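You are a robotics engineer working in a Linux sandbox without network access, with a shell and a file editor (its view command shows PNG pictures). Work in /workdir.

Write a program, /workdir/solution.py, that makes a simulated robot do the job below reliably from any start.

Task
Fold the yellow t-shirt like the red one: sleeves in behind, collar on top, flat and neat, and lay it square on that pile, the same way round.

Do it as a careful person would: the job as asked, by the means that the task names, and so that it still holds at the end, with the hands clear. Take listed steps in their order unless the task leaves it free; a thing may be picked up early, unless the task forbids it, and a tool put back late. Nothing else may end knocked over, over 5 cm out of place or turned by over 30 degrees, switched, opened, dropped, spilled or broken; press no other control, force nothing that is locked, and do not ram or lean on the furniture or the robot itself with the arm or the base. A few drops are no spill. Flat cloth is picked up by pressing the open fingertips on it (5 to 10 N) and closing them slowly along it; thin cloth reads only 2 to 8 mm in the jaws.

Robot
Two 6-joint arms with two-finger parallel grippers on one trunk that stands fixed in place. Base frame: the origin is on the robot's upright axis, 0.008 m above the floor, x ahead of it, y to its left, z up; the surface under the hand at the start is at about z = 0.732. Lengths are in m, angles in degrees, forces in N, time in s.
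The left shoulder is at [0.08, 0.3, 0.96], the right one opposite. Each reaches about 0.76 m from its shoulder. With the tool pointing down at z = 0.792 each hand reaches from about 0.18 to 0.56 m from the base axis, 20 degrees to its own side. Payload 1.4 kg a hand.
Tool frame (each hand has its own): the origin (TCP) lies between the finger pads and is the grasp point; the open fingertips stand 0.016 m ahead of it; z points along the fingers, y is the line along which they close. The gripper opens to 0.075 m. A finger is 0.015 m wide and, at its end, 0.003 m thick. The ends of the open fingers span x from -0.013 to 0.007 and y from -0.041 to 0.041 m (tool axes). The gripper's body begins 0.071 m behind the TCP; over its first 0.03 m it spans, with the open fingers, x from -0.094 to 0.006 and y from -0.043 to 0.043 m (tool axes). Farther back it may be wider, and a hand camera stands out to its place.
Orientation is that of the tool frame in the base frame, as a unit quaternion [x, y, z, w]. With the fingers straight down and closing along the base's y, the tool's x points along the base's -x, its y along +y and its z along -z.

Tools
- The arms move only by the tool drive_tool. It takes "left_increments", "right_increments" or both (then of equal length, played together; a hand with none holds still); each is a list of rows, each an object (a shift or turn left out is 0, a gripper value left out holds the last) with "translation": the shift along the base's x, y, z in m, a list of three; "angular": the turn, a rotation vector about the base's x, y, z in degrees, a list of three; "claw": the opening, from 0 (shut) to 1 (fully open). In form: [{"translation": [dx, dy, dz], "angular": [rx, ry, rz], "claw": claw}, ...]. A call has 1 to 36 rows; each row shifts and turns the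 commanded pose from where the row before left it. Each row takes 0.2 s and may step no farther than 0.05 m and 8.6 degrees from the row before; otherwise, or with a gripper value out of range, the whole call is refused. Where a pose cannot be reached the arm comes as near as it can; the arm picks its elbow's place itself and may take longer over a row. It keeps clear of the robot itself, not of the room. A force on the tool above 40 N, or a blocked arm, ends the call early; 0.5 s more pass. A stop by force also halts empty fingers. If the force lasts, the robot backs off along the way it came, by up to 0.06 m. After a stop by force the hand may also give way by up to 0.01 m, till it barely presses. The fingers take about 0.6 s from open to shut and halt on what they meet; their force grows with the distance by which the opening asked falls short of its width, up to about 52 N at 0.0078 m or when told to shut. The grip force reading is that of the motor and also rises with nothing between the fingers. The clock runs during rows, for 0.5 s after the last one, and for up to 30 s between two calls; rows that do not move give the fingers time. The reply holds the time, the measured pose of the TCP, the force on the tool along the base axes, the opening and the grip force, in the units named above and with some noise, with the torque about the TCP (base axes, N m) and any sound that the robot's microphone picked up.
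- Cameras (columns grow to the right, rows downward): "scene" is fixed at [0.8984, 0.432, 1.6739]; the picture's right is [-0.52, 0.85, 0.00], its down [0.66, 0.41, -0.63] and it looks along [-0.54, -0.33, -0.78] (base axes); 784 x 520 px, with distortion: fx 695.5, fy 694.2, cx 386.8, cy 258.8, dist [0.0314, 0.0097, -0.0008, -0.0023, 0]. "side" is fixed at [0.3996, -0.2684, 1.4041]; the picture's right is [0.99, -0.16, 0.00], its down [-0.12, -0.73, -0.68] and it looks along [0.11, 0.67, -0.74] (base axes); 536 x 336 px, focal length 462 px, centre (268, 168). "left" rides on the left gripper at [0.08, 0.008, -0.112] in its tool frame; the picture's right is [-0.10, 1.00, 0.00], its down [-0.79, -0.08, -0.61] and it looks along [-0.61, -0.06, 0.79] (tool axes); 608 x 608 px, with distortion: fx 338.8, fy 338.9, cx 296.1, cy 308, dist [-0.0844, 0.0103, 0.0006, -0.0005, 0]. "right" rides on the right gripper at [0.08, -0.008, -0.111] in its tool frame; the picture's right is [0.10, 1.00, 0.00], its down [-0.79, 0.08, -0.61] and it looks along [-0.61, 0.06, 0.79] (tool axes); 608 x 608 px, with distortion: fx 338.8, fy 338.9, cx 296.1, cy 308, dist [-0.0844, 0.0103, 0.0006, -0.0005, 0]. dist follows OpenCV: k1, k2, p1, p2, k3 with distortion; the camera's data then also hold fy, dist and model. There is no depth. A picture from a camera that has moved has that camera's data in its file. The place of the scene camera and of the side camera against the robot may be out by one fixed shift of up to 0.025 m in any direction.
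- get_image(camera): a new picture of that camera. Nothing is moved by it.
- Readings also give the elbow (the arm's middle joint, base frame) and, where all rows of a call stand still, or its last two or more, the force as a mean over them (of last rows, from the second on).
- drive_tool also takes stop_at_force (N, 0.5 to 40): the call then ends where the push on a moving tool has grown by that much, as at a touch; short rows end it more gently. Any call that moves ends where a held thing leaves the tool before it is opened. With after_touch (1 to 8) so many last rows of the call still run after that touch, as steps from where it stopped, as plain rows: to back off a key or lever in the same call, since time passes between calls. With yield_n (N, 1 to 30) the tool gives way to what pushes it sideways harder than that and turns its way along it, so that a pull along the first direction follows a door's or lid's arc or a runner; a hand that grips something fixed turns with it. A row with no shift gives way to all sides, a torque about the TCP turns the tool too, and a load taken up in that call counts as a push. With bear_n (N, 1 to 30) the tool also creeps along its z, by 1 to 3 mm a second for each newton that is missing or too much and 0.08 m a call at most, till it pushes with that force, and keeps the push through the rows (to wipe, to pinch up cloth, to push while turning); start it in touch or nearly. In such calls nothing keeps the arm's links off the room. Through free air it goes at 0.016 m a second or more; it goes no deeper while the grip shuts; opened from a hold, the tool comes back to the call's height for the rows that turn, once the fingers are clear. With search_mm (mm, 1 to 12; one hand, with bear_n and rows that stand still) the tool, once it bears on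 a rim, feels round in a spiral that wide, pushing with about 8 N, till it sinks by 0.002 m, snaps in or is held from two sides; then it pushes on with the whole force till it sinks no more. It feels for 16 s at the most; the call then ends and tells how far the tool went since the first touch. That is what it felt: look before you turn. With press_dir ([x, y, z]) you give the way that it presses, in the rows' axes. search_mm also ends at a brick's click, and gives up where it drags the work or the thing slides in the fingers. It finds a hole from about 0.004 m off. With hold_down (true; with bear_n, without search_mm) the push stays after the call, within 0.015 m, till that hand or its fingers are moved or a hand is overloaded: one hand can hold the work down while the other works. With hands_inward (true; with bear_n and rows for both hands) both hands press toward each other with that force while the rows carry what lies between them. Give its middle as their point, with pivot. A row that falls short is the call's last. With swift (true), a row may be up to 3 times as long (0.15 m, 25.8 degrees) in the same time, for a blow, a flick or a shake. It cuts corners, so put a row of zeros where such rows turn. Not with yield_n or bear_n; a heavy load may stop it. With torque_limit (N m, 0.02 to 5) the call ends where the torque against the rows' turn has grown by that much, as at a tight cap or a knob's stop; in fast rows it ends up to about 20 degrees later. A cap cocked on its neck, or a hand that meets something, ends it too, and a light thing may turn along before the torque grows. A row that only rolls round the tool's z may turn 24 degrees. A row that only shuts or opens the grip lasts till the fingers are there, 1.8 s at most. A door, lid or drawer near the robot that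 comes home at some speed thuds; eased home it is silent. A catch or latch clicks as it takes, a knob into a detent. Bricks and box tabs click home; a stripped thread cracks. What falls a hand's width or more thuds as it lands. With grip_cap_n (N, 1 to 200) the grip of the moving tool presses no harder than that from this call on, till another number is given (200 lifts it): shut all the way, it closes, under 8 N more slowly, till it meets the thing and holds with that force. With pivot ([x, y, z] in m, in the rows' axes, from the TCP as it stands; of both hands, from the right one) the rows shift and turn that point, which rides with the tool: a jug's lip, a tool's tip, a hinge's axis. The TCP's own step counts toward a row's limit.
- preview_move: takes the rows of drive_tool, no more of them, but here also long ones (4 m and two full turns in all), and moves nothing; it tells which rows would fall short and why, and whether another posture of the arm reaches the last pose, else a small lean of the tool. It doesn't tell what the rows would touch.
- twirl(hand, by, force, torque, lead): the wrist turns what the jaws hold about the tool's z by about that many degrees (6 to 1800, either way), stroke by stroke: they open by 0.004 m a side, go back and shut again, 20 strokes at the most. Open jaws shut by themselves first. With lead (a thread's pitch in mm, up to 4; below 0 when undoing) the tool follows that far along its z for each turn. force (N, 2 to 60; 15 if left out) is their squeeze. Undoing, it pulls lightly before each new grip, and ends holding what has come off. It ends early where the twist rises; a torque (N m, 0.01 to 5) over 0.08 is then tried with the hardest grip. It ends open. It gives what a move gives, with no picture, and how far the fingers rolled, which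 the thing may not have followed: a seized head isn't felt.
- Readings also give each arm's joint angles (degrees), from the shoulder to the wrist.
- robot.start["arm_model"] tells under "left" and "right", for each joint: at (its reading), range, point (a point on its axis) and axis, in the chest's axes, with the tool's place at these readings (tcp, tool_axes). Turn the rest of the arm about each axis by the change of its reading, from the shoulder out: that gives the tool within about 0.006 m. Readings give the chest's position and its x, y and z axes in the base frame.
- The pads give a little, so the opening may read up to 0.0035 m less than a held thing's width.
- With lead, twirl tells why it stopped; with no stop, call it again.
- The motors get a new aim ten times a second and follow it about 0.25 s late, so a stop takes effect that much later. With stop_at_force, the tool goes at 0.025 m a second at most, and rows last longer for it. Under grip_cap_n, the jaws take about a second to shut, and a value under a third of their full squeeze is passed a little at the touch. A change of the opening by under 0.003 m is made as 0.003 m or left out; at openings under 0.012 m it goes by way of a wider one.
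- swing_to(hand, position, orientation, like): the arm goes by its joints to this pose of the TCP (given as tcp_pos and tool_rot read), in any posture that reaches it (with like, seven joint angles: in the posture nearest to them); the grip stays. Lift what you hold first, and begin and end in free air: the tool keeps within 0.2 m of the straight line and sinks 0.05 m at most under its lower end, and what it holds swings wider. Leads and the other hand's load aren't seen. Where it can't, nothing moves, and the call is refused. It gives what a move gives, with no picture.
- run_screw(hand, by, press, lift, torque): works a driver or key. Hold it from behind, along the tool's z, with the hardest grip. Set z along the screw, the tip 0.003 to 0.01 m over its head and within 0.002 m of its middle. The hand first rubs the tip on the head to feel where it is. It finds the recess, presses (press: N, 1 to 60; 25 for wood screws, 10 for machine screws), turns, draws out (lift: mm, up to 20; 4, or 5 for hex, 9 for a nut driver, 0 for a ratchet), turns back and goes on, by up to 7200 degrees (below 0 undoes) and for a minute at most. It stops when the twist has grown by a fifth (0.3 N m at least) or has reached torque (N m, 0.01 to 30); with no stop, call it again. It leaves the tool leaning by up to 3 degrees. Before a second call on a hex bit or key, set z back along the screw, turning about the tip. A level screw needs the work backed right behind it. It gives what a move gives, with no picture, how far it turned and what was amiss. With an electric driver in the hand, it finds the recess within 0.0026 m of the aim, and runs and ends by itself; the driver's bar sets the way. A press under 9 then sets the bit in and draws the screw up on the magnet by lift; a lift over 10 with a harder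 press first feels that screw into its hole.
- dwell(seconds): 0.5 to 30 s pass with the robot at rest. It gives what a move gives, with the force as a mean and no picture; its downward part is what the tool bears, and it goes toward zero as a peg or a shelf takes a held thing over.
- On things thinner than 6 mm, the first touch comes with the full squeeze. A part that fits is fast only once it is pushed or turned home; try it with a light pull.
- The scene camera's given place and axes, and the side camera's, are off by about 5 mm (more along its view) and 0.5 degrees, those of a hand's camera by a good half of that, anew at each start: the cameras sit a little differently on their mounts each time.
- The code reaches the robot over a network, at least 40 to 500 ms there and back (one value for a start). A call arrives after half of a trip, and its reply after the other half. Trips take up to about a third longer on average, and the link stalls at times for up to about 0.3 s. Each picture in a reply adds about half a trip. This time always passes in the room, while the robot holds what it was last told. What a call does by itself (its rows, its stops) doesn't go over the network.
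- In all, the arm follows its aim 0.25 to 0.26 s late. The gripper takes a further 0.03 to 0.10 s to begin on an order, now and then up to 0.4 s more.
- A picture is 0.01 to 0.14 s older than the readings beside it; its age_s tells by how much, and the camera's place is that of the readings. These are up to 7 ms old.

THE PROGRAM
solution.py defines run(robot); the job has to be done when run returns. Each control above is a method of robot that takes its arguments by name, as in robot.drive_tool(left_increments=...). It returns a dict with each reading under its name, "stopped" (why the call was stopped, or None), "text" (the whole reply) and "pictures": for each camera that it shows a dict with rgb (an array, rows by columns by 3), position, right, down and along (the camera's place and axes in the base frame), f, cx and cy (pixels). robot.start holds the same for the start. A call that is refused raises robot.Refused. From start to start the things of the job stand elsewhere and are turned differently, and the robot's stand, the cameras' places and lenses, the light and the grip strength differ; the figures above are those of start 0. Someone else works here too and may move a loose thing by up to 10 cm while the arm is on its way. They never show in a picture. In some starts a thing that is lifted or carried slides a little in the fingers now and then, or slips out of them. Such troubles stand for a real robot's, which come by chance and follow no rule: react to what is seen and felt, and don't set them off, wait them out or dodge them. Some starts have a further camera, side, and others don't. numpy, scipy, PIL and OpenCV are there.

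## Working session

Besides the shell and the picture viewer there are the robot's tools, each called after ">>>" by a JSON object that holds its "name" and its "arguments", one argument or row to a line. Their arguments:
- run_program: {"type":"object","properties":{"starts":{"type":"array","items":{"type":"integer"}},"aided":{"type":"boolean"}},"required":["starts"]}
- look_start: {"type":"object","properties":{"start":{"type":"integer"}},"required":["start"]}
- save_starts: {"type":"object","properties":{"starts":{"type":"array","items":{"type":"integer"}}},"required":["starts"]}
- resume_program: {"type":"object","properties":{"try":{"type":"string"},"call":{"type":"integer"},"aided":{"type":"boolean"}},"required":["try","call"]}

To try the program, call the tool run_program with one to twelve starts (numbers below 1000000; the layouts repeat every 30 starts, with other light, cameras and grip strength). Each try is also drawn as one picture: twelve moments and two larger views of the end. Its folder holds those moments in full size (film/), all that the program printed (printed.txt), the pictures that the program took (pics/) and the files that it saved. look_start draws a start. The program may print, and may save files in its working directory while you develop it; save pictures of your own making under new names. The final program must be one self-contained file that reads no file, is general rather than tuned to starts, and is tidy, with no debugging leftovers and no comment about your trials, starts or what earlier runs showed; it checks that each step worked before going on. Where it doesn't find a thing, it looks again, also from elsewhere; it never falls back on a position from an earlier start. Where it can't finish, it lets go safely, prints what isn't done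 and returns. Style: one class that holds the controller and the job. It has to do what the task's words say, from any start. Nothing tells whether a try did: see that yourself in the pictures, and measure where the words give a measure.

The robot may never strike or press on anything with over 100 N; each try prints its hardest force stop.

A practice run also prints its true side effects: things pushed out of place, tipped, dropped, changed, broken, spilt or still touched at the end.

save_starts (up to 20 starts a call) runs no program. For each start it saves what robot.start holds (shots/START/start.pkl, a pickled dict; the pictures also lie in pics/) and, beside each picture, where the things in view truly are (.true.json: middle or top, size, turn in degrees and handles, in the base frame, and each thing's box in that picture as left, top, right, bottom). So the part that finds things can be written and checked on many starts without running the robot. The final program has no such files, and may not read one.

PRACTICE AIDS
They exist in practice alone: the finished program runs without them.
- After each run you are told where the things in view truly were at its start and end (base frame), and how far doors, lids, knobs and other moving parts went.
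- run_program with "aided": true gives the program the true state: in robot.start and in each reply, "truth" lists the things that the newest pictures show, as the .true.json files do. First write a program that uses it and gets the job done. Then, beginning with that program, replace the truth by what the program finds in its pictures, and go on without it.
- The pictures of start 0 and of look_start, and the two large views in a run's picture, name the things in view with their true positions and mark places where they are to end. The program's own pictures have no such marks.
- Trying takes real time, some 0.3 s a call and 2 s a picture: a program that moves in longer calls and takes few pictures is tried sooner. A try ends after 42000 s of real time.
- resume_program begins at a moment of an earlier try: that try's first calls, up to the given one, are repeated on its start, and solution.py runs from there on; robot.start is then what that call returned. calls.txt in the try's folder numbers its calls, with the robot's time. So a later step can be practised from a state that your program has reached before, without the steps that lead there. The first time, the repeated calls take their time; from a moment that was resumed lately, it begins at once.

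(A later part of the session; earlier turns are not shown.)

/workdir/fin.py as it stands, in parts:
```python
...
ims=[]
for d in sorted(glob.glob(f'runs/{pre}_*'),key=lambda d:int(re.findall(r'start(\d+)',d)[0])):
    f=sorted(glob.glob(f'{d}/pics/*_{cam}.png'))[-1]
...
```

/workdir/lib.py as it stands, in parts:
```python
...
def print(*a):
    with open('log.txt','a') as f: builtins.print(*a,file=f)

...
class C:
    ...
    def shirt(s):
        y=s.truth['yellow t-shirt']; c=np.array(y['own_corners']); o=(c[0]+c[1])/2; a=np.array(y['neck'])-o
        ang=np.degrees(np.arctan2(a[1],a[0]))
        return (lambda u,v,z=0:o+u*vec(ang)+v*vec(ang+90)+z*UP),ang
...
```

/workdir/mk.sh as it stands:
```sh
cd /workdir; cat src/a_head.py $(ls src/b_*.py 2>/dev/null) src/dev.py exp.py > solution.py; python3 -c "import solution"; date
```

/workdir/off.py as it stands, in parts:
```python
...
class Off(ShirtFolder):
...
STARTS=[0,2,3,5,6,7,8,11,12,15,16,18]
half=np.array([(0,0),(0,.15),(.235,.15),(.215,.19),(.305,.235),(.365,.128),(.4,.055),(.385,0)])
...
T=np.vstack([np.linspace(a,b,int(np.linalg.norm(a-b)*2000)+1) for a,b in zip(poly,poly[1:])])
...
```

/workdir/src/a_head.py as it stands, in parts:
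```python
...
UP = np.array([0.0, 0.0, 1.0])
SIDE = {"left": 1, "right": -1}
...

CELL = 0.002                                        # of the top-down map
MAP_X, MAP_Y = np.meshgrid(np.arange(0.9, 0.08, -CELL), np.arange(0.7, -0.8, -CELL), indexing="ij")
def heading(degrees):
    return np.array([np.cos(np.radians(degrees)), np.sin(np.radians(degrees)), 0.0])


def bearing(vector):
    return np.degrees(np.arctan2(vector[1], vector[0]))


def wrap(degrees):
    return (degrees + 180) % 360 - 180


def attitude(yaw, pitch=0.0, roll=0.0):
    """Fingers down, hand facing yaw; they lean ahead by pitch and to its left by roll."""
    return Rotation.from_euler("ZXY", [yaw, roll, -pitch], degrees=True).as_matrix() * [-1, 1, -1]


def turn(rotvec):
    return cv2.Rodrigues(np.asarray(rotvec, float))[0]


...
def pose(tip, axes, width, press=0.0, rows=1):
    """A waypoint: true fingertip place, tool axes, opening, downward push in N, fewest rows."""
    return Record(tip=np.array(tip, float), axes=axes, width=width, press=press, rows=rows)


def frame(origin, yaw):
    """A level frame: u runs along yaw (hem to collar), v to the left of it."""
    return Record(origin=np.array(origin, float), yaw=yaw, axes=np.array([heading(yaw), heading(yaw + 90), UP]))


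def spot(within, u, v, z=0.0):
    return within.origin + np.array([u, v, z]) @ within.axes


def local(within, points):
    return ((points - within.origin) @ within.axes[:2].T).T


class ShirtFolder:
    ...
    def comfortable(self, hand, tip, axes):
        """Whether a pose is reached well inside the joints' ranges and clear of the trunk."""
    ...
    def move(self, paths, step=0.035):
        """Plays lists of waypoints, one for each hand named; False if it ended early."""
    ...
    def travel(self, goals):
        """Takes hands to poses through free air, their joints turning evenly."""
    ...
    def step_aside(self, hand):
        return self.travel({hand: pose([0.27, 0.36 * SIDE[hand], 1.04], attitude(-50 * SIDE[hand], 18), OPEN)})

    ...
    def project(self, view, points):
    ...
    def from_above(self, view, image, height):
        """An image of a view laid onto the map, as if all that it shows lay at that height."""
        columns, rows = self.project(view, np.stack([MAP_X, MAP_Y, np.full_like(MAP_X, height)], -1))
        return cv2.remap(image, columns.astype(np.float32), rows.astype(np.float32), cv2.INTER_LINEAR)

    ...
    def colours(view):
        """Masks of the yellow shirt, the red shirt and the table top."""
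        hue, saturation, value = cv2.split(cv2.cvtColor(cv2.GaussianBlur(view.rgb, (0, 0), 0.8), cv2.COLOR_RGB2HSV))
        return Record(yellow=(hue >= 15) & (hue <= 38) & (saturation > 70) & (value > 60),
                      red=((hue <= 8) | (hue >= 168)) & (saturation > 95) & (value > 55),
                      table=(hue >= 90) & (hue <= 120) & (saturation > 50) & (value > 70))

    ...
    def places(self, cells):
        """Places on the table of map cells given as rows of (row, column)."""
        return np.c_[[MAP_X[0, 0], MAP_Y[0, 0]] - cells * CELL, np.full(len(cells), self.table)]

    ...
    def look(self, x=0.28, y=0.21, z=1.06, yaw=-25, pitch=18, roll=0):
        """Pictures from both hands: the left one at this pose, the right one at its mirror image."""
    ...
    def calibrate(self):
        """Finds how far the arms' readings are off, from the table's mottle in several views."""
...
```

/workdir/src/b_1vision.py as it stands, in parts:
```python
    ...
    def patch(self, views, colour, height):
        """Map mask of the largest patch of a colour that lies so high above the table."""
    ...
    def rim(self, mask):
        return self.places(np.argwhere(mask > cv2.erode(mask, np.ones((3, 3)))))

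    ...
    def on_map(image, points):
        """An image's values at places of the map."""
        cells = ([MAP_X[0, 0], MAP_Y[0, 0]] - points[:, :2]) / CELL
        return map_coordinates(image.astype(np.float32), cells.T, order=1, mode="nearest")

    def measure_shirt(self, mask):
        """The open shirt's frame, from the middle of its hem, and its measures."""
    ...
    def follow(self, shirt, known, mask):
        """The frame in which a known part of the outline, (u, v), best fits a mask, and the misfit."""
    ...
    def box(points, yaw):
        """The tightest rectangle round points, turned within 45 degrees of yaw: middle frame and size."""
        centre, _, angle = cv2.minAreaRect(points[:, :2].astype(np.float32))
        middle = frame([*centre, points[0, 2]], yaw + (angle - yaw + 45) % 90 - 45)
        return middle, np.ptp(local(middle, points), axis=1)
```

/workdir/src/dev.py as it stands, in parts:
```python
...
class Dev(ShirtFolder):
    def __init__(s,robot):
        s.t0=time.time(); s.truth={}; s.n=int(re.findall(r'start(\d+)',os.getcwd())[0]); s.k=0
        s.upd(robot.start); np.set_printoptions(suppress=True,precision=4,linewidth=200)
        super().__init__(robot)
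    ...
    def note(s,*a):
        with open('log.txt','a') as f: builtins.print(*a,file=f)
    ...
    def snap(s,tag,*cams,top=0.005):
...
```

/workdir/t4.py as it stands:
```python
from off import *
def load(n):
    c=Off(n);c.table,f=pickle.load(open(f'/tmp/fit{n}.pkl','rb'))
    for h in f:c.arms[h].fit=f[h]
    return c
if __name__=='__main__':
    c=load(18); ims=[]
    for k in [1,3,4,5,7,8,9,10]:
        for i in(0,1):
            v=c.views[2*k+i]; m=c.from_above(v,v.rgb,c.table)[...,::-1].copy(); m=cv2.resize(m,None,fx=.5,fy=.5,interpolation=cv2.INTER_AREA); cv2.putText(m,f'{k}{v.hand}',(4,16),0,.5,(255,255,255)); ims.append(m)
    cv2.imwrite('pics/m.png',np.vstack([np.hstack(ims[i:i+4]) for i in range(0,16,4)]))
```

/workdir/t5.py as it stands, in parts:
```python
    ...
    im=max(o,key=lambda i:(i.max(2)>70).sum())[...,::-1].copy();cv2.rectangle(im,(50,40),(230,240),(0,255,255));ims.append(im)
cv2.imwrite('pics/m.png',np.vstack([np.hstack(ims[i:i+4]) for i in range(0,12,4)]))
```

```bash
cd /workdir && cat >> src/b_1vision.py <<'E'
    def measure_pile(self, views):
        """The top shirt's middle frame and size, or None where it isn't seen whole."""
        points = self.places(np.argwhere(self.patch(views, "red", PILE_RIM)))
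        if len(points) * CELL ** 2 < 0.008:
            return None
        middle, size = self.box(points, 0)
        red = np.max([self.on_map(self.from_above(view, self.colours(view).red.astype(np.float32),
                                                  self.table + PILE_RIM), points) for view in views], 0)
        # The print lies away from the collar, and the shoulders leave the corners beside it empty.
        to_collar = np.average(points, 0, red) + middle.origin - 2 * points.mean(0)
        middle, size = self.box(points, bearing(to_collar))
        middle.size, middle.whole = size, len(points) * CELL ** 2 > 0.87 * size.prod() and size[0] > size[1] > 0.8 * size[0]
        return middle

E
sed -i 's/^CELL = 0.002 /PILE_RIM = 0.035                                    # height of the top shirt'"'"'s outline\n&/' src/a_head.py
cat > src/b_2hands.py <<'E'
    # -------------------------------------------------------------- handling cloth

    def survey(self, height=0.004):
        self.views = self.look()
        self.cloth = self.patch(self.views, "yellow", height)
        return self.places(np.argwhere(self.cloth))

    def plan_grip(self, hand, edge, inward, bite, ends, pitches=range(-20, 46, 5), liked=0, gap=0.016):
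        """The best way to pinch an edge and take it to each (place, turn of the hand) of ends; or None."""
        inner = edge + bite * heading(inward)
        outer = edge - gap * heading(inward)
        swing = bearing(edge - self.arms[hand].point[0])
        yaw = swing + min(wrap(inward + 90 - swing), wrap(inward - 90 - swing), key=abs)
        best = None
        for pitch in sorted(pitches, key=lambda p: abs(p - liked)):
            cost, attitudes = abs(pitch - liked), [(yaw, pitch, 0)]
            if best and cost >= best.cost:
                break
            if not all(self.comfortable(hand, at, attitude(yaw, pitch))
                       for at in (inner, (inner + outer) / 2, inner + 0.04 * UP)):
                continue
            for place, spin in ends:
                leans = sorted((1.5 * abs(p - pitch) + 1.2 * abs(r), p, r) for p in pitches for r in range(-30, 31, 10))
                lean = next((lean for lean in leans if self.comfortable(hand, place, attitude(yaw + spin, *lean[1:]))), None)
                if lean is None:
                    return best
                cost += lean[0]
                attitudes.append((yaw + spin, *lean[1:]))
            if not best or cost < best.cost:
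                best = Record(hand=hand, inner=inner, inward=heading(inward), width=bite + gap,
                              attitudes=np.array(attitudes, float), cost=cost)
        return best

    def pinch(self, grips):
        """One finger stands on the cloth while the other sweeps its edge up against it."""
        down, shut = {}, {}
        for grip in grips:
            yaw, pitch, _ = grip.attitudes[0]
            axes = attitude(yaw, pitch, -self.o.tilt * np.sign(heading(yaw + 90) @ grip.inward))
            low = grip.inner + 0.009 * abs(np.sin(np.radians(pitch))) * UP
            wide = low - grip.width / 2 * grip.inward
            down[grip.hand] = pose(wide + 0.05 * UP, axes, grip.width)
            shut[grip.hand] = [pose(wide + 0.012 * UP, axes, grip.width, rows=2),
                               pose(wide, axes, grip.width, self.o.press, rows=3),
                               pose(low, axes, 0, self.o.press, rows=6), pose(low, axes, 0, rows=2),
                               pose(low + 0.012 * UP, axes, 0, rows=2)]
        for hand in SIDE.keys() - down.keys():
            self.step_aside(hand)
        if not self.travel(down):
            return False
        self.seen("hover", *down)
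        done = self.move(shut)
        self.seen("shut", *down)
        return done

    def fold_over(self, grips, ends, height, drop):
        """Carries pinched edges in an arc to their ends, and lays them down there."""
        paths = {}
        for grip, end in zip(grips, ends):
            start = self.arms[grip.hand].goal.tip
            ahead = heading(bearing(end - start))
            paths[grip.hand] = path = []
            for angle in np.linspace(0, np.pi, 9)[1:]:
                share = (1 - np.cos(angle)) / 2
                axes = attitude(*grip.attitudes[0] + min(1, 1.3 * share) * (grip.attitudes[-1] - grip.attitudes[0]))
                tip = start + share * (end + drop * UP - start)
                tip[2] += (self.table + height - tip[2]) * np.sin(angle)
                path.append(pose(tip, self.within_reach(grip.hand, tip, axes), 0))
            grip.ahead = ahead
        done = self.move(paths, step=0.03)
        self.seen("over", *SIDE)
        return self.let_go({grip.hand: grip.ahead for grip in grips}) and done

    def within_reach(self, hand, tip, axes):
        """These tool axes, leant as little as it takes for the arm to reach tip."""
        across = heading(bearing(tip - self.arms[hand].point[0]) - 90)
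        for lean in sorted(range(-32, 61, 4), key=abs):
            leant = turn(np.radians(lean) * across) @ axes
            if self.comfortable(hand, tip, leant):
                return leant
        return axes

    def let_go(self, ways):
        """Opens while moving on, so that the trailing finger strokes the pinched edge flat."""
        paths = {}
        for hand, ahead in ways.items():
            at = self.arms[hand].goal
            tips = [at.tip + far * ahead + high * UP for far, high in ((0.01, 0), (self.o.sweep, 0.004), (self.o.sweep, 0.06))]
            paths[hand] = [pose(tip, self.within_reach(hand, tip, at.axes), 0.024, rows=2) for tip in tips]
        return self.move(paths)

E
cat > src/b_3job.py <<'E'
    # --------------------------------------------------------------------- the job

    def plan_side(self, side, edge, slant, bite, line, beyond):
        """Grip and end for turning the edge at (u, v) over the line; v counts toward that side."""
        u, v = edge[0] + bite * np.sin(np.radians(slant)), edge[1] - bite * np.cos(np.radians(slant))
        end = spot(self.shirt, u, side * (2 * line - v - beyond))
        last = end - side * 0.02 * self.shirt.axes[1] + 0.02 * UP
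        grips = [self.plan_grip(hand, spot(self.shirt, edge[0], side * edge[1]), self.shirt.yaw - side * (90 - slant),
                                bite, [(last, -2 * side * slant)]) for hand in SIDE]
        return min(filter(None, grips), key=lambda grip: grip.cost + SIDE[grip.hand] * side, default=None), end

    def turn_in(self, side, edge, slant, bite, line, beyond, height, drop):
        grip, end = self.plan_side(side, edge, slant, bite, line, beyond)
        self.note("plan", grip and (grip.hand, grip.attitudes.round().tolist()))
        if grip is None:
            return
        known = local(self.shirt, self.rim(self.cloth))
        if self.pinch([grip]):
            self.fold_over([grip], [end], height * np.linalg.norm(end - grip.inner) / 2, drop)
        self.survey()
        self.shirt, misfit = self.follow(self.shirt, known[:, side * known[1] < line - 0.03], self.cloth)
        self.note("follow", self.shirt.origin, self.shirt.yaw, misfit)

    def fold_side(self, side):
        o = self.o
        lower, upper = self.cut.cuff
        self.turn_in(side, lower + o.t * (upper - lower), o.slant, o.bite, o.line, o.beyond, o.height, o.drop)
        self.top("sleeve")
        u, v = local(self.shirt, self.places(np.argwhere(self.cloth)))
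        out = (side * v[u < 0.04]).max()
        if out > o.line + 0.012:
            self.turn_in(side, (o.hem_u, out), 0, o.bite, o.line, -0.006, 1.0, 0.015)
            self.top("hem")

    def fold_in_half(self):
        o = self.o
        u, v = local(self.shirt, self.places(np.argwhere(self.cloth)))
        grips, ends = [], []
        drag = np.clip(spot(self.shirt, 0.3, 0)[0] - 0.41, 0, 0.16) * o.drag
        for hand, side in SIDE.items():
            across = side * ((side * v[u < 0.04]).max() - o.inset)
            edge = spot(self.shirt, u[np.abs(v - across) < 0.01].min(), across)
            inward = self.shirt.yaw - side * o.hslant
            at = local(self.shirt, edge + o.hbite * heading(inward))
            ends.append(spot(self.shirt, self.cut.length - o.short - at[0] - drag, at[1]))
            grips.append(self.plan_grip(hand, edge, inward, o.hbite, [(ends[-1] + 0.02 * self.shirt.axes[0] + 0.03 * UP,
                                                                    2 * side * o.hslant)], range(20, 46, 5), 25))
        self.note("plan", [grip and grip.attitudes.round().tolist() for grip in grips], drag)
        if all(grips) and self.pinch(grips):
            if drag:
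                paths = {}
                for grip in grips:
                    back = np.clip(min(g.inner[0] for g in grips) - 0.225, 0, drag)
                    rise = np.interp(drag - back, [0, 0.01, 0.03, 0.06, 0.105, 0.14], [0.02, 0.04, 0.08, 0.125, 0.18, 0.22])
                    tips = [grip.inner - back * self.shirt.axes[0] + z * UP for z in (min(rise, 0.04), rise)]
                    paths[grip.hand] = [pose(tip, self.within_reach(grip.hand, tip, attitude(*grip.attitudes[0])), 0) for tip in tips]
                self.move(paths, step=0.02)
                self.seen("drag", "scene")
            self.fold_over(grips, ends, o.hheight, 0.03)
        self.survey(0.012)
        self.top("half")
        u, v = local(self.shirt, self.places(np.argwhere(self.cloth)))
        self.note("HALF drag", drag, "got", self.cut.length - u.max(), self.box(self.places(np.argwhere(self.cloth)), self.shirt.yaw)[1])

E
cat >> src/dev.py <<'E'
    def seen(s,tag,*cams):
        if tag in s.show: s.snap('%02d%s'%(s.k,tag),*cams)
    show=()
    def top(s,tag,F=None,z=0.008,views=None,half=(0.24,0.2)):
        s.k+=1
        if F is None: F=frame(s.places(np.argwhere(s.cloth)).mean(0),s.shirt.yaw)
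        U,V=np.meshgrid(np.arange(half[0],-half[0],-.001),np.arange(half[1],-half[1],-.001),indexing='ij');P=F.origin+U[...,None]*F.axes[0]+V[...,None]*F.axes[1];P[...,2]=s.table+z
        o=[cv2.remap(v.rgb,*[a.astype('f') for a in s.project(v,P)],cv2.INTER_CUBIC) for v in views or s.views]
        cv2.imwrite('T%02d%s.jpg'%(s.k,tag),max(o,key=lambda i:(i[30:-30,70:-70].max(2)>70).sum())[...,::-1])
        y=s.truth.get('yellow t-shirt')
        if y: s.note('TOP',tag,'top %.3f'%(y['top_z']-s.table),y['lies_open'],local(s.shirt,np.array(y['own_corners']+[y['neck']])).T.round(3).tolist())
E
cat > t6.py <<'E'
from t4 import *
for n in STARTS:
    c=load(n);p=c.measure_pile([c.views[2*k+i] for k in[1,3,4,5,7,8,9,10] for i in(0,1)]);r=c.truth['folded red t-shirt']
    print(n,(local(p,np.array(r['centre']))*1000).round(),round(p.yaw-r['yaw']-90,1),p.size.round(3),p.whole)
import json
for n in range(20):
    c=Off(0);tr=[t for f in glob.glob(f'shots/{n}/pics/*.true.json') for t in (lambda j:j if isinstance(j,list) else j.get('things',j.get('truth')))(json.load(open(f)))]
    y=[t for t in tr if t['name'].startswith('yellow')][0];k=np.array(y['own_corners']);o=(k[0]+k[1])/2;c.table=o[2]=o[2]-.003;c.shirt=frame(o,bearing(np.array(y['neck'])-o));t=time.time();out=[]
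    for e,sl in(((.28,.226),0),((.28,.226),25),((.025,.15),0)):
        for side in(-1,1):
            g,_=c.plan_side(side,e,sl,.018,.085,0);out.append(g and '%s %3d>%3d/%3d'%(g.hand[0],g.attitudes[0,1],*g.attitudes[1,1:]) or '     --      ')
    for sl in(0,30):
      for h,s in SIDE.items():
        g=c.plan_grip(h,spot(c.shirt,0,s*.065),c.shirt.yaw-s*sl,.018,[(spot(c.shirt,.3,s*.065,.03),2*s*sl)],range(20,46,5),25);out.append(g and '%d>%d/%d'%(g.attitudes[0,1],*g.attitudes[1,1:]) or '--')
    print('%2d'%n,' | '.join(out),'%.1f'%(time.time()-t))
E
python3 t6.py
```

```text
0 [ 7. -2.] 0.6 [0.189 0.176] True
2 [10.  5.] -0.6 [0.192 0.17 ] True
3 [-2. -0.] -178.2 [0.183 0.172] False
5 [-1.  1.] -178.0 [0.184 0.175] False
6 [-11.  -1.] 179.1 [0.191 0.173] False
7 [-4.  3.] -178.3 [0.186 0.177] False
8 [2. 4.] -176.0 [0.183 0.178] False
11 [2. 4.] -177.9 [0.184 0.179] False
12 [-0. -1.] -178.5 [0.182 0.175] False
15 [7. 2.] -1.6 [0.194 0.174] True
16 [-2.  5.] -177.1 [0.185 0.182] False
18 [1. 2.] 178.2 [0.181 0.176] False
 0 l  30> 30/  0 | l  10> 10/  0 | l  30> 30/  0 | l  10> 10/  0 | l   0>  0/  0 | l   0>  0/  0 | 25>25/0 | 40>40/-10 | -- | 40>40/0 0.3
 1 r  35> 35/  0 | l  20> 20/  0 | r  30> 30/  0 | l  20> 20/  0 | l   0>  0/  0 | l  -5> -5/  0 | 25>25/0 | 25>25/0 | 25>25/0 | 25>25/0 0.9
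 2 r  45> 45/  0 | l  15> 15/  0 | l  40> 40/  0 | l  15> 15/  0 | l   0>  0/  0 | l  -5> -5/  0 | 25>25/0 | 35>35/0 | 25>25/0 | 25>25/0 0.8
 3 r  25> 25/ 10 | l  15> 15/  0 | r  30> 30/  0 | l  15> 15/  0 | l -10>-10/  0 | l   0>  0/  0 | 25>25/0 | 25>25/0 | -- | 25>25/0 0.9
 4 r  30> 30/  0 | l  15> 15/  0 | r  25> 25/  0 | l  15> 15/  0 | l   0>  0/  0 | r  -5> -5/  0 | -- | 25>25/0 | 30>30/0 | 25>25/0 0.8
 5 l  40> 40/  0 | l   0>  0/  0 | l  30> 30/  0 | l   5>  5/  0 | l  -5> -5/  0 | l -15>-15/  0 | -- | 25>25/-10 | -- | 25>25/0 0.5
 6 r  20> 20/  0 | l  45> 45/  0 | r  20> 20/  0 | l  45> 45/  0 | r  -5> -5/  0 | r   0>  0/  0 | 25>25/20 | 25>25/0 | 40>40/0 | 25>25/0 0.9
 7 l  35> 35/  0 | l  20> 20/  0 | l  35> 35/  0 | l  20> 20/  0 | l   0>  0/  0 | l   0>  0/  0 | 25>25/10 | 30>30/0 | -- | 25>25/0 0.5
 8 r   5>  5/  0 | l  45> 45/  0 | r  10> 10/  0 | r  40> 40/  0 | r -15>-15/  0 | r   0>  0/  0 | 25>25/20 | -- | 40>40/0 | 25>25/0 0.6
 9 l  30> 30/  0 | l   5>  5/  0 | l  25> 25/  0 | l   5>  5/  0 | l  -5> -5/  0 | l   0>  0/  0 | 25>25/0 | -- | -- | -- 0.9
10 r  30> 30/  0 | l  35> 35/  0 | r  30> 30/  0 | l  35> 35/  0 | r   0>  0/  0 | r   0>  0/  0 | 25>25/10 | 30>30/0 | 25>25/0 | 25>25/0 0.7
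11 r  25> 25/  0 | l  45> 45/-10 | r  25> 25/  0 | r  45> 45/  0 | r   0>  0/  0 | r   0>  0/  0 | 35>35/10 | 30>30/0 | 35>35/0 | 25>25/0 0.6
12 r  20> 20/  0 | l  15> 15/  0 | r  20> 20/  0 | l  15> 15/  0 | l -15>-15/  0 | l -20>-20/  0 | -- | -- | -- | 40>40/0 1.1
13 l  35> 35/  0 | l   5>  5/  0 | l  30> 30/  0 | l   5>  5/  0 | l -10>-10/  0 | l -10>-10/  0 | -- | -- | 35>35/0 | 30>30/0 0.9
14 r  40> 40/  0 | l  25> 25/  0 | r  35> 35/  0 | l  25> 25/  0 | l   0>  0/  0 | l   0>  0/  0 | 25>25/0 | 25>25/-10 | 25>25/0 | 30>30/0 0.8
15 r  40> 40/  0 | l  40> 40/  0 | r  40> 40/  0 | l  35> 35/  0 | r   0>  0/  0 | l   0>  0/  0 | 25>25/10 | 25>25/-20 | 25>25/0 | 35>35/0 0.8
16 r  30> 30/  0 | l  30> 30/  0 | r  25> 25/  0 | l  25> 25/  0 | l   0>  0/  0 | r   0>  0/  0 | 25>25/0 | 25>25/0 | 25>25/0 | 25>25/0 0.8
17 l  45> 45/  0 | l  20> 20/  0 | l  35> 35/  0 | l  20> 20/  0 | l  -5> -5/  0 | l   0>  0/  0 | 25>25/0 | 25>25/0 | -- | 25>25/0 0.8
18 l  25> 25/  0 | l   0>  0/  0 | l  25> 25/  0 | l   0>  0/  0 | l -10>-10/  0 | l -10>-10/  0 | -- | -- | -- | 45>45/0 0.6
19 r  30> 30/  0 | l  35> 35/  0 | r  25> 25/  0 | l  30> 30/  0 | l   0>  0/  0 | r   0>  0/  0 | 25>25/10 | 25>25/0 | 25>25/0 | 25>25/0 0.7
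```

```bash
cd /workdir && cat > ed.py <<'E'
def edit(f,*pairs):
    s=open(f).read()
    for a,b in zip(pairs[::2],pairs[1::2]):
        assert s.count(a)==1,(s.count(a),a)
        s=s.replace(a,b)
    open(f,'w').write(s)
def method(f,name,new):
    import re
    s=open(f).read(); a=s.index('    def '+name+'('); m=re.search(r'\n(    def |    @|    # ---)',s[a+5:]); b=a+5+m.start()+1 if m else len(s)
    open(f,'w').write(s[:a]+(new.strip('\n')+'\n\n' if new else '')+s[b:])
E
python3 - <<'E'
from ed import *
edit('src/b_2hands.py',"liked=0, gap=0.016):","liked=0, gap=0.016, facing=None):",
'''        swing = bearing(edge - self.arms[hand].point[0])
        yaw = swing + min(wrap(inward + 90 - swing), wrap(inward - 90 - swing), key=abs)''','''        facing = bearing(edge - self.arms[hand].point[0]) / 2 if facing is None else facing
        yaw = facing + min(wrap(inward + 90 - facing), wrap(inward - 90 - facing), key=abs)''')
edit('src/b_3job.py',"range(20, 46, 5), 25))","range(20, 46, 5), 25, facing=-90 * side))")
edit('src/b_1vision.py','''        points = self.places(np.argwhere(self.patch(views, "red", PILE_RIM)))
        if len(points) * CELL ** 2 < 0.008:
            return None
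''','''        mask = self.patch(views, "red", PILE_RIM)
        if mask.sum() * CELL ** 2 < 0.008:
            return None
        points = self.places(np.argwhere(cv2.fillConvexPoly(mask, cv2.convexHull(cv2.findNonZero(mask)), 1)))
''')
edit('t6.py',"range(20,46,5),25)","range(20,46,5),25,facing=-90*s)","for e,sl in(((.28,.226),0),((.28,.226),25),((.025,.15),0)):","for e,sl in():","for sl in(0,30):","for sl in(0,20,40):")
E
python3 t6.py
cat > exp.py <<'E'
BASE=dict(tilt=2,press=2,sweep=0.035,t=0.75,slant=25,bite=0.015,line=0.083,beyond=-0.005,height=0.95,drop=0.02,hem_u=0.025,
          inset=0.025,hslant=20,hbite=0.018,short=0.015,hheight=0.16,drag=1)
V=[{},dict(t=0.6,drag=0),dict(t=0.88,hslant=0),dict(slant=0,t=0.85,hslant=40),dict(slant=12,hbite=0.012),dict(bite=0.010,drag=0,hslant=0),
   dict(bite=0.022,hbite=0.028),dict(height=1.1,inset=0.04),dict(drop=0.045,inset=0.015),dict(press=0,tilt=0),dict(press=5,tilt=4),dict(t=0.5,drop=0.045,slant=12,hheight=0.12)]
def run(robot):
    c=Dev(robot); c.o=Record(**{**BASE,**V[c.n//30%12]}); c.show=('shut','over','drag')
    c.calibrate(); c.survey(); c.shirt,c.cut=c.measure_shirt(c.cloth)
    c.note('true table',c.truth['folded red t-shirt']['centre'][2]-0.0312)
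    for side in(-1,1): c.fold_side(side)
    c.fold_in_half()
E
sh mk.sh
```

```text
0 [ 8. -2.] 0.6 [0.19  0.177] True
2 [10.  5.] -0.6 [0.193 0.171] True
3 [ 4. -1.] 0.0 [0.184 0.173] True
5 [ 2. -1.] 1.7 [0.185 0.176] True
6 [10.  1.] -0.9 [0.192 0.173] True
7 [ 4. -3.] 1.7 [0.186 0.177] True
8 [-2. -5.] 4.0 [0.184 0.18 ] True
11 [-1. -4.] 2.0 [0.186 0.18 ] True
12 [0. 1.] 1.4 [0.184 0.176] True
15 [7. 2.] -1.6 [0.195 0.176] True
16 [ 1. -5.] 3.9 [0.185 0.183] True
18 [-2. -2.] -3.0 [0.18  0.178] True
 0 25>25/0 | 40>40/-10 | 25>25/0 | 40>40/0 | -- | 40>40/0 0.2
 1 25>25/0 | 25>25/0 | 25>25/0 | 25>25/0 | 25>25/0 | 25>25/0 0.0
 2 25>25/0 | 35>35/0 | 25>25/0 | 25>25/0 | 25>25/0 | 25>25/0 0.1
 3 25>25/0 | 25>25/0 | 25>25/0 | 25>25/0 | 25>25/0 | 25>25/0 0.0
 4 -- | 25>25/0 | 35>35/0 | 25>25/0 | 25>25/0 | 25>25/0 0.0
 5 -- | 25>25/-10 | -- | 30>30/0 | 40>40/0 | 25>25/0 0.1
 6 25>25/20 | 25>25/0 | 30>30/10 | 25>25/0 | 35>35/0 | 25>25/0 0.2
 7 25>25/10 | 30>30/0 | 25>30/0 | 25>25/0 | -- | 25>25/0 0.1
 8 25>25/20 | -- | 30>30/10 | 25>25/0 | 35>35/0 | 25>25/0 0.2
 9 25>25/0 | -- | 25>25/0 | -- | -- | 40>40/0 0.1
10 25>25/10 | 30>30/0 | 25>25/0 | 25>25/0 | 25>25/0 | 25>25/0 0.1
11 35>35/10 | 30>30/0 | 40>40/0 | 25>25/0 | 35>35/0 | 25>25/0 0.2
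12 -- | -- | -- | 45>45/0 | 45>45/0 | 35>35/0 0.1
13 -- | -- | 45>45/0 | 35>35/0 | 30>30/0 | 30>30/0 0.1
14 25>25/0 | 25>25/-10 | 25>25/0 | 30>30/0 | 25>25/0 | 25>25/0 0.1
15 25>25/10 | 25>25/-20 | 25>25/0 | 40>40/0 | 25>25/0 | 35>35/0 0.2
16 25>25/0 | 25>25/0 | 25>25/0 | 25>25/0 | 25>25/0 | 25>25/0 0.0
17 25>25/0 | 25>25/0 | 25>25/0 | 25>25/0 | 20>20/0 | 25>25/0 0.0
18 -- | -- | -- | -- | -- | 40>40/0 0.0
19 25>25/10 | 25>25/0 | 25>25/0 | 25>25/0 | 25>25/0 | 25>25/0 0.1
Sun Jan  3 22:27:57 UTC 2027
```

>>> {"name": "run_program", "arguments": {
  "starts": [16,46,76,106,136,166,196,226,256,286,316,346],
  "aided": true
}}

```text
start 16: the program ran to its end; ended at 162 s after 108 calls; force stops 0; side effects: none; picture: runs/011_start16/film.png
truly, at the start (base frame, m): yellow t-shirt middle [0.454, -0.002, 0.743], its own corners (two of the hem, then the upper outer ends) [[0.24, -0.14, 0.743], [0.259, 0.161, 0.743], [0.569, 0.222, 0.744], [0.541, -0.238, 0.744]], the middle of its top edge [0.634, -0.013, 0.743], 100% lying open; folded red t-shirt middle [0.462, -0.487, 0.771], turned -56.0 degrees; folded white t-shirt middle [0.461, -0.486, 0.751], turned -58.0 degrees
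truly, at the end (base frame, m): yellow t-shirt middle [0.411, -0.031, 0.752], its own corners (two of the hem, then the upper outer ends) [[0.47, -0.089, 0.777], [0.224, -0.014, 0.756], [0.463, -0.071, 0.762], [0.469, 0.026, 0.757]], the middle of its top edge [0.559, -0.039, 0.743], 40% lying open

start 46: the program ran to its end; ended at 146 s after 106 calls; force stops 0; side effects: none; picture: runs/011_start46/film.png
truly, at the start (base frame, m): yellow t-shirt middle [0.454, -0.002, 0.738], its own corners (two of the hem, then the upper outer ends) [[0.24, -0.14, 0.738], [0.259, 0.161, 0.738], [0.569, 0.222, 0.739], [0.541, -0.238, 0.739]], the middle of its top edge [0.634, -0.013, 0.737], 100% lying open; folded red t-shirt middle [0.462, -0.487, 0.766], turned -56.0 degrees; folded white t-shirt middle [0.461, -0.486, 0.746], turned -58.0 degrees
truly, at the end (base frame, m): yellow t-shirt middle [0.524, -0.002, 0.75], its own corners (two of the hem, then the upper outer ends) [[0.606, -0.097, 0.744], [0.611, 0.036, 0.759], [0.526, -0.051, 0.759], [0.53, 0.056, 0.752]], the middle of its top edge [0.632, -0.007, 0.737], 29% lying open

start 76: the program ran to its end; ended at 159 s after 108 calls; force stops 0; side effects: none; picture: runs/011_start76/film.png
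truly, at the start (base frame, m): yellow t-shirt middle [0.454, -0.002, 0.743], its own corners (two of the hem, then the upper outer ends) [[0.24, -0.14, 0.743], [0.259, 0.161, 0.744], [0.569, 0.222, 0.744], [0.541, -0.238, 0.744]], the middle of its top edge [0.634, -0.013, 0.743], 100% lying open; folded red t-shirt middle [0.462, -0.487, 0.771], turned -56.0 degrees; folded white t-shirt middle [0.461, -0.486, 0.751], turned -58.0 degrees
truly, at the end (base frame, m): yellow t-shirt middle [0.41, -0.04, 0.753], its own corners (two of the hem, then the upper outer ends) [[0.43, -0.137, 0.768], [0.225, -0.008, 0.755], [0.463, -0.074, 0.767], [0.473, 0.016, 0.757]], the middle of its top edge [0.564, -0.05, 0.743], 43% lying open

start 106: the program ran to its end; ended at 162 s after 108 calls; force stops 0; side effects: none; picture: runs/011_start106/film.png
truly, at the start (base frame, m): yellow t-shirt middle [0.454, -0.002, 0.735], its own corners (two of the hem, then the upper outer ends) [[0.24, -0.14, 0.735], [0.259, 0.161, 0.736], [0.569, 0.222, 0.736], [0.541, -0.238, 0.736]], the middle of its top edge [0.634, -0.013, 0.735], 100% lying open; folded red t-shirt middle [0.462, -0.487, 0.764], turned -56.0 degrees; folded white t-shirt middle [0.461, -0.486, 0.743], turned -58.0 degrees
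truly, at the end (base frame, m): yellow t-shirt middle [0.418, -0.001, 0.745], its own corners (two of the hem, then the upper outer ends) [[0.486, -0.104, 0.75], [0.481, 0.107, 0.741], [0.445, -0.058, 0.752], [0.445, 0.049, 0.747]], the middle of its top edge [0.535, -0.028, 0.735], 35% lying open

start 136: the program ran to its end; ended at 191 s after 108 calls; force stops 0; side effects: none; picture: runs/011_start136/film.png
truly, at the start (base frame, m): yellow t-shirt middle [0.454, -0.002, 0.749], its own corners (two of the hem, then the upper outer ends) [[0.24, -0.14, 0.749], [0.259, 0.161, 0.75], [0.569, 0.222, 0.75], [0.541, -0.238, 0.75]], the middle of its top edge [0.634, -0.013, 0.749], 100% lying open; folded red t-shirt middle [0.462, -0.487, 0.778], turned -56.0 degrees; folded white t-shirt middle [0.461, -0.486, 0.757], turned -58.0 degrees
truly, at the end (base frame, m): yellow t-shirt middle [0.417, 0.011, 0.76], its own corners (two of the hem, then the upper outer ends) [[0.477, -0.069, 0.773], [0.48, 0.119, 0.755], [0.433, -0.052, 0.766], [0.462, 0.057, 0.763]], the middle of its top edge [0.541, -0.019, 0.749], 36% lying open; folded red t-shirt middle [0.462, -0.487, 0.778], turned -56.0 degrees

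start 166: the program ran to its end; ended at 174 s after 106 calls; force stops 0; side effects: none; picture: runs/011_start166/film.png
truly, at the start (base frame, m): yellow t-shirt middle [0.454, -0.002, 0.735], its own corners (two of the hem, then the upper outer ends) [[0.24, -0.14, 0.734], [0.259, 0.161, 0.735], [0.569, 0.222, 0.735], [0.541, -0.238, 0.735]], the middle of its top edge [0.634, -0.013, 0.734], 100% lying open; folded red t-shirt middle [0.462, -0.487, 0.763], turned -56.0 degrees; folded white t-shirt middle [0.461, -0.486, 0.742], turned -58.0 degrees
truly, at the end (base frame, m): yellow t-shirt middle [0.506, 0.04, 0.743], its own corners (two of the hem, then the upper outer ends) [[0.353, 0.072, 0.743], [0.615, 0.113, 0.76], [0.569, 0.219, 0.734], [0.516, 0.03, 0.751]], the middle of its top edge [0.628, -0.017, 0.734], 48% lying open

start 196: the program ran to its end; ended at 142 s after 108 calls; force stops 0; side effects: none; picture: runs/011_start196/film.png
truly, at the start (base frame, m): yellow t-shirt middle [0.454, -0.002, 0.746], its own corners (two of the hem, then the upper outer ends) [[0.24, -0.14, 0.745], [0.259, 0.161, 0.746], [0.569, 0.222, 0.746], [0.541, -0.238, 0.746]], the middle of its top edge [0.634, -0.013, 0.745], 100% lying open; folded red t-shirt middle [0.462, -0.487, 0.774], turned -56.0 degrees; folded white t-shirt middle [0.461, -0.486, 0.753], turned -58.0 degrees
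truly, at the end (base frame, m): yellow t-shirt middle [0.418, -0.007, 0.756], its own corners (two of the hem, then the upper outer ends) [[0.454, -0.112, 0.761], [0.472, 0.101, 0.76], [0.451, -0.081, 0.764], [0.448, 0.016, 0.766]], the middle of its top edge [0.546, -0.021, 0.745], 37% lying open; folded red t-shirt middle [0.462, -0.487, 0.774], turned -56.0 degrees

start 226: the program ran to its end; ended at 182 s after 108 calls; force stops 0; side effects: none; picture: runs/011_start226/film.png
truly, at the start (base frame, m): yellow t-shirt middle [0.454, -0.002, 0.742], its own corners (two of the hem, then the upper outer ends) [[0.24, -0.14, 0.741], [0.259, 0.161, 0.742], [0.569, 0.222, 0.743], [0.541, -0.238, 0.743]], the middle of its top edge [0.634, -0.013, 0.741], 100% lying open; folded red t-shirt middle [0.462, -0.487, 0.77], turned -56.0 degrees; folded white t-shirt middle [0.461, -0.486, 0.749], turned -58.0 degrees
truly, at the end (base frame, m): yellow t-shirt middle [0.45, -0.02, 0.753], its own corners (two of the hem, then the upper outer ends) [[0.48, -0.075, 0.763], [0.274, -0.01, 0.752], [0.498, -0.042, 0.781], [0.512, 0.03, 0.757]], the middle of its top edge [0.603, -0.02, 0.741], 39% lying open

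start 256: the program ran to its end; ended at 164 s after 108 calls; force stops 0; side effects: none; picture: runs/011_start256/film.png
truly, at the start (base frame, m): yellow t-shirt middle [0.454, -0.002, 0.74], its own corners (two of the hem, then the upper outer ends) [[0.24, -0.14, 0.74], [0.259, 0.161, 0.741], [0.569, 0.222, 0.741], [0.541, -0.238, 0.741]], the middle of its top edge [0.634, -0.013, 0.74], 100% lying open; folded red t-shirt middle [0.462, -0.487, 0.769], turned -56.0 degrees; folded white t-shirt middle [0.461, -0.486, 0.748], turned -58.0 degrees
truly, at the end (base frame, m): yellow t-shirt middle [0.418, 0.004, 0.75], its own corners (two of the hem, then the upper outer ends) [[0.444, -0.114, 0.751], [0.476, 0.127, 0.753], [0.443, -0.051, 0.758], [0.469, 0.057, 0.747]], the middle of its top edge [0.547, -0.02, 0.74], 40% lying open

start 286: the program ran to its end; ended at 184 s after 102 calls; force stops 0; side effects: none; picture: runs/011_start286/film.png
truly, at the start (base frame, m): yellow t-shirt middle [0.454, -0.002, 0.734], its own corners (two of the hem, then the upper outer ends) [[0.24, -0.14, 0.733], [0.259, 0.161, 0.734], [0.569, 0.222, 0.734], [0.541, -0.238, 0.734]], the middle of its top edge [0.634, -0.013, 0.733], 100% lying open; folded red t-shirt middle [0.462, -0.487, 0.762], turned -56.0 degrees; folded white t-shirt middle [0.461, -0.486, 0.741], turned -58.0 degrees
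truly, at the end (base frame, m): yellow t-shirt middle [0.411, 0.015, 0.743], its own corners (two of the hem, then the upper outer ends) [[0.449, -0.1, 0.744], [0.457, 0.122, 0.762], [0.402, 0.071, 0.756], [0.443, 0.057, 0.747]], the middle of its top edge [0.532, -0.022, 0.733], 40% lying open

start 316: the program ran to its end; ended at 139 s after 104 calls; force stops 0; side effects: none; picture: runs/011_start316/film.png
truly, at the start (base frame, m): yellow t-shirt middle [0.454, -0.002, 0.745], its own corners (two of the hem, then the upper outer ends) [[0.24, -0.14, 0.744], [0.259, 0.161, 0.745], [0.569, 0.222, 0.745], [0.541, -0.238, 0.745]], the middle of its top edge [0.634, -0.013, 0.744], 100% lying open; folded red t-shirt middle [0.462, -0.487, 0.773], turned -56.0 degrees; folded white t-shirt middle [0.461, -0.486, 0.752], turned -58.0 degrees
truly, at the end (base frame, m): yellow t-shirt middle [0.419, -0.011, 0.755], its own corners (two of the hem, then the upper outer ends) [[0.438, -0.159, 0.747], [0.502, 0.02, 0.755], [0.437, -0.047, 0.762], [0.427, 0.002, 0.762]], the middle of its top edge [0.54, -0.019, 0.744], 36% lying open; folded red t-shirt middle [0.462, -0.487, 0.773], turned -56.0 degrees

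start 346: the program ran to its end; ended at 141 s after 84 calls; force stops 0; side effects: none; picture: runs/011_start346/film.png
truly, at the start (base frame, m): yellow t-shirt middle [0.454, -0.002, 0.749], its own corners (two of the hem, then the upper outer ends) [[0.24, -0.14, 0.749], [0.259, 0.161, 0.749], [0.569, 0.222, 0.75], [0.541, -0.238, 0.75]], the middle of its top edge [0.634, -0.013, 0.748], 100% lying open; folded red t-shirt middle [0.462, -0.487, 0.777], turned -56.0 degrees; folded white t-shirt middle [0.461, -0.486, 0.757], turned -58.0 degrees
truly, at the end (base frame, m): yellow t-shirt middle [0.41, -0.005, 0.762], its own corners (two of the hem, then the upper outer ends) [[0.487, -0.053, 0.773], [0.49, 0.055, 0.771], [0.4, 0.008, 0.777], [0.388, 0.005, 0.758]], the middle of its top edge [0.518, -0.013, 0.748], 28% lying open; folded red t-shirt middle [0.462, -0.487, 0.777], turned -56.0 degrees
```

```bash
cd /workdir && cat > g.py <<'E'
import sys,glob,re,cv2,numpy as np,os
# g.py prefix cols height pattern[:index] ... : grid over all runs of a prefix
pre,cols,h=sys.argv[1],int(sys.argv[2]),int(sys.argv[3]); ims=[]
pre,*only=pre.split(',')
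for d in sorted(glob.glob(f'runs/{pre}_*'),key=lambda d:int(re.findall(r'start(\d+)',d)[0])):
    n=re.findall(r'start(\d+)',d)[0]
    if only and n not in only: continue
    for p in sys.argv[4:]:
        p,*i=p.split(':'); F=sorted(glob.glob(f'{d}/{p}'))
        if i: F=[F[int(i[0])]] if -len(F)<=int(i[0])<len(F) else [None]
        for f in F:
            m=cv2.imread(f) if f else np.zeros((480,400,3),np.uint8); m=cv2.resize(m,(int(m.shape[1]*h/m.shape[0]),h),interpolation=cv2.INTER_AREA); t=n+' '+os.path.basename(f or '')[:-4]
            cv2.putText(m,t,(4,14),0,0.45,(0,0,0),3);cv2.putText(m,t,(4,14),0,0.45,(255,255,255),1); ims.append(m)
rows=[np.hstack(ims[i:i+cols]) for i in range(0,len(ims),cols)];W=max(r.shape[1] for r in rows)
cv2.imwrite('pics/m.png',np.vstack([np.pad(r,((0,0),(0,W-r.shape[1]),(0,0))) for r in rows]))
E
cut -c1-170 runs/011_start16/log.txt | grep -v -A2 "^travel" | grep -A200 "^cal" | grep -E "^(cal|true|plan|follow|TOP|HALF)|pinch|fold_|let_go|FAIL" -A1 | head -70; python3 g.py 011 8 230 'T*sleeve*:0' 'T*:-2' 'T*half*:0'
```

```text
cal 0.6749994196028368 0.7414597394441717 [np.float64(0.7416455396387265), np.float64(0.741526599072286)]
travel t=59.8 real=63 
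--
true table 0.7398
plan ('right', [[-28.0, 25.0, 0.0], [22.0, 25.0, 0.0]])
travel t=63.5 real=67 FAIL None['row 4 (row 4: joint 4 at its end (1 is at the shoulder); short by 0.011 m and 2.0 degrees)']
    l [0.2735 0.3499 0.298 ] err [  3.5 -10.1  -0.5] [0.7 0.2 2.1] F [0.4, -0.3, 1.3] w 0.075 0.1 q [-15 -12  98  88  75 -63]
--
pinch t=70.4 real=136 
    r [ 0.522  -0.2209  0.0115] err [-0.3 -2.7 -4.3] [-0.5  0.1 -0.2] F [2.8, 0.5, -1.6] w 0.0015 54.4 q [ 14  45  92  24 108  36]
--
fold_over t=74.7 real=218 
    r [0.5376 0.035  0.0202] err [ 0.8 -2.2  0.2] [ 0.  -0.3 -0.5] F [-5.1, -3.5, 0.5] w 0.0013 54.1 q [36 68 47 40 96 11]
--
let_go t=77.3 real=261 
    r [0.5409 0.0697 0.0767] err [ 2.1 -2.4 -3.3] [ 0.2 -0.4 -0.3] F [0.0, -0.1, -0.3] w 0.0238 0.0 q [39 69 33 49 97 13]
--
follow [0.2466 0.006  0.7415] -3.750856642841453 0.0017223699251189828
TOP sleeve top 0.032 0.81 [[0.046, -0.145], [0.005, 0.149], [0.31, 0.23], [0.294, 0.057], [0.386, -0.001]]
plan ('left', [[-4.0, 0.0, 0.0], [-4.0, 0.0, 0.0]])
travel t=84.1 real=267 
--
pinch t=90.9 real=321 
    l [ 0.2554 -0.1135  0.006 ] err [-8.4  0.6 -6. ] [0.4 1.2 0.1] F [-0.7, 0.0, -1.8] w 0.0 52.7 q [60 59 66 55 89 54]
--
fold_over t=93.7 real=372 
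    l [ 0.261  -0.0468  0.0096] err [-7.1  2.  -5.4] [ 0.2  0.3 -0.1] F [-0.9, 1.3, 0.1] w 0.0 52.3 q [55 48 87 47 90 50]
--
let_go t=96.3 real=402 
    l [ 0.2665 -0.014   0.0726] err [-3.9 -0.2 -2.4] [0.1 0.2 0. ] F [-0.5, 0.2, -1.7] w 0.024 0.0 q [52 37 91 54 90 47]
--
follow [0.2469 0.0056 0.7415] -3.552021109184567 0.0006727716536261141
TOP hem top 0.033 0.8 [[0.033, -0.087], [0.004, 0.147], [0.311, 0.229], [0.293, 0.058], [0.386, -0.002]]
plan ('left', [[21.0, 30.0, 0.0], [-29.0, 30.0, 0.0]])
travel t=102.7 real=409 
--
pinch t=109.5 real=475 
    l [0.5446 0.1997 0.0136] err [-3.4 -1.1 -2.9] [ 0.  -0.3  0. ] F [1.7, 0.4, -0.8] w 0.0015 53.8 q [ 17  48  89  21 110  32]
--
fold_over t=113.8 real=566 
    l [ 0.5285 -0.0551  0.0226] err [-3.7 -0.5  2.6] [-0.4  0.1  0.2] F [-5.2, 5.0, 0.5] w 0.0013 54.2 q [38 65 54 32 95  7]
--
let_go t=116.8 real=612 
    l [ 0.5248 -0.0909  0.0727] err [-5.2 -1.4 -7.3] [ 0.1  0.5 -0.1] F [-1.1, 1.3, -1.2] w 0.0238 0.1 q [41 64 45 39 96 10]
--
follow [0.2481 0.0069 0.7415] -3.0514993074780428 0.001062984811142087
TOP sleeve top 0.044 0.56 [[0.032, -0.085], [0.047, 0.137], [0.296, -0.042], [0.291, 0.057], [0.384, 0.001]]
plan ('right', [[-3.0, 0.0, 0.0], [-3.0, 0.0, 0.0]])
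travel t=123.5 real=619 FAIL None['row 4 (row 4: joint 4 at its end (1 is at the shoulder); short by 0.022 m and 4.0 degrees)']
    l [0.2727 0.3377 0.2998] err [  2.7 -22.3   1.3] [0.9 0.8 3.9] F [0.9, 0.0, 0.6] w 0.0748 0.1 q [-12 -12  98  87  76 -58]
--
pinch t=130.3 real=670 
    r [0.2758 0.12   0.0039] err [-3.5 -3.8 -8.1] [-0.8  0.3 -0.2] F [0.5, 0.0, 0.2] w 0.0 41.0 q [58 61 63 54 88 59]
--
fold_over t=133.0 real=703 
    r [0.2752 0.0565 0.0081] err [-0.7 -2.6 -6.9] [-0.3 -0.2 -0.3] F [1.0, 2.1, -0.8] w 0.0 40.3 q [55 49 84 46 90 55]
--
let_go t=135.5 real=721 
    r [0.2749 0.0228 0.072 ] err [ 0.8 -1.3 -3. ] [-0.4 -0.1 -0.3] F [-1.7, -0.3, -1.9] w 0.0244 0.1 q [52 37 90 52 90 53]
--
follow [0.2481 0.0071 0.7415] -3.0981248770717835 0.0007746536866761744
TOP hem top 0.043 0.57 [[0.032, -0.085], [0.043, 0.14], [0.293, -0.042], [0.291, 0.058], [0.384, 0.001]]
plan [[[-113.0, 25.0, 0.0], [-73.0, 25.0, 0.0]], [[107.0, 25.0, 0.0], [67.0, 25.0, 0.0]]] 0.13764625017446724
travel t=143.9 real=728 
--
pinch t=147.6 real=790 
    l [0.2854 0.1118 0.0138] err [-5.4 -1.2 -2. ] [ 0.2  1.3 -0.4] F [0.4, 0.0, -0.4] w 0.0 29.2 q [ 32  25 127  28  65 -82]
--
fold_in_half t=151.0 real=853 
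    l [0.233  0.1143 0.1504] err [-2.2 -1.7 -1.4] [ 0.2  0.8 -0.1] F [0.1, 1.3, -2.3] w 0.0 29.2 q [ 38  -4 126  54  66 -75]
```

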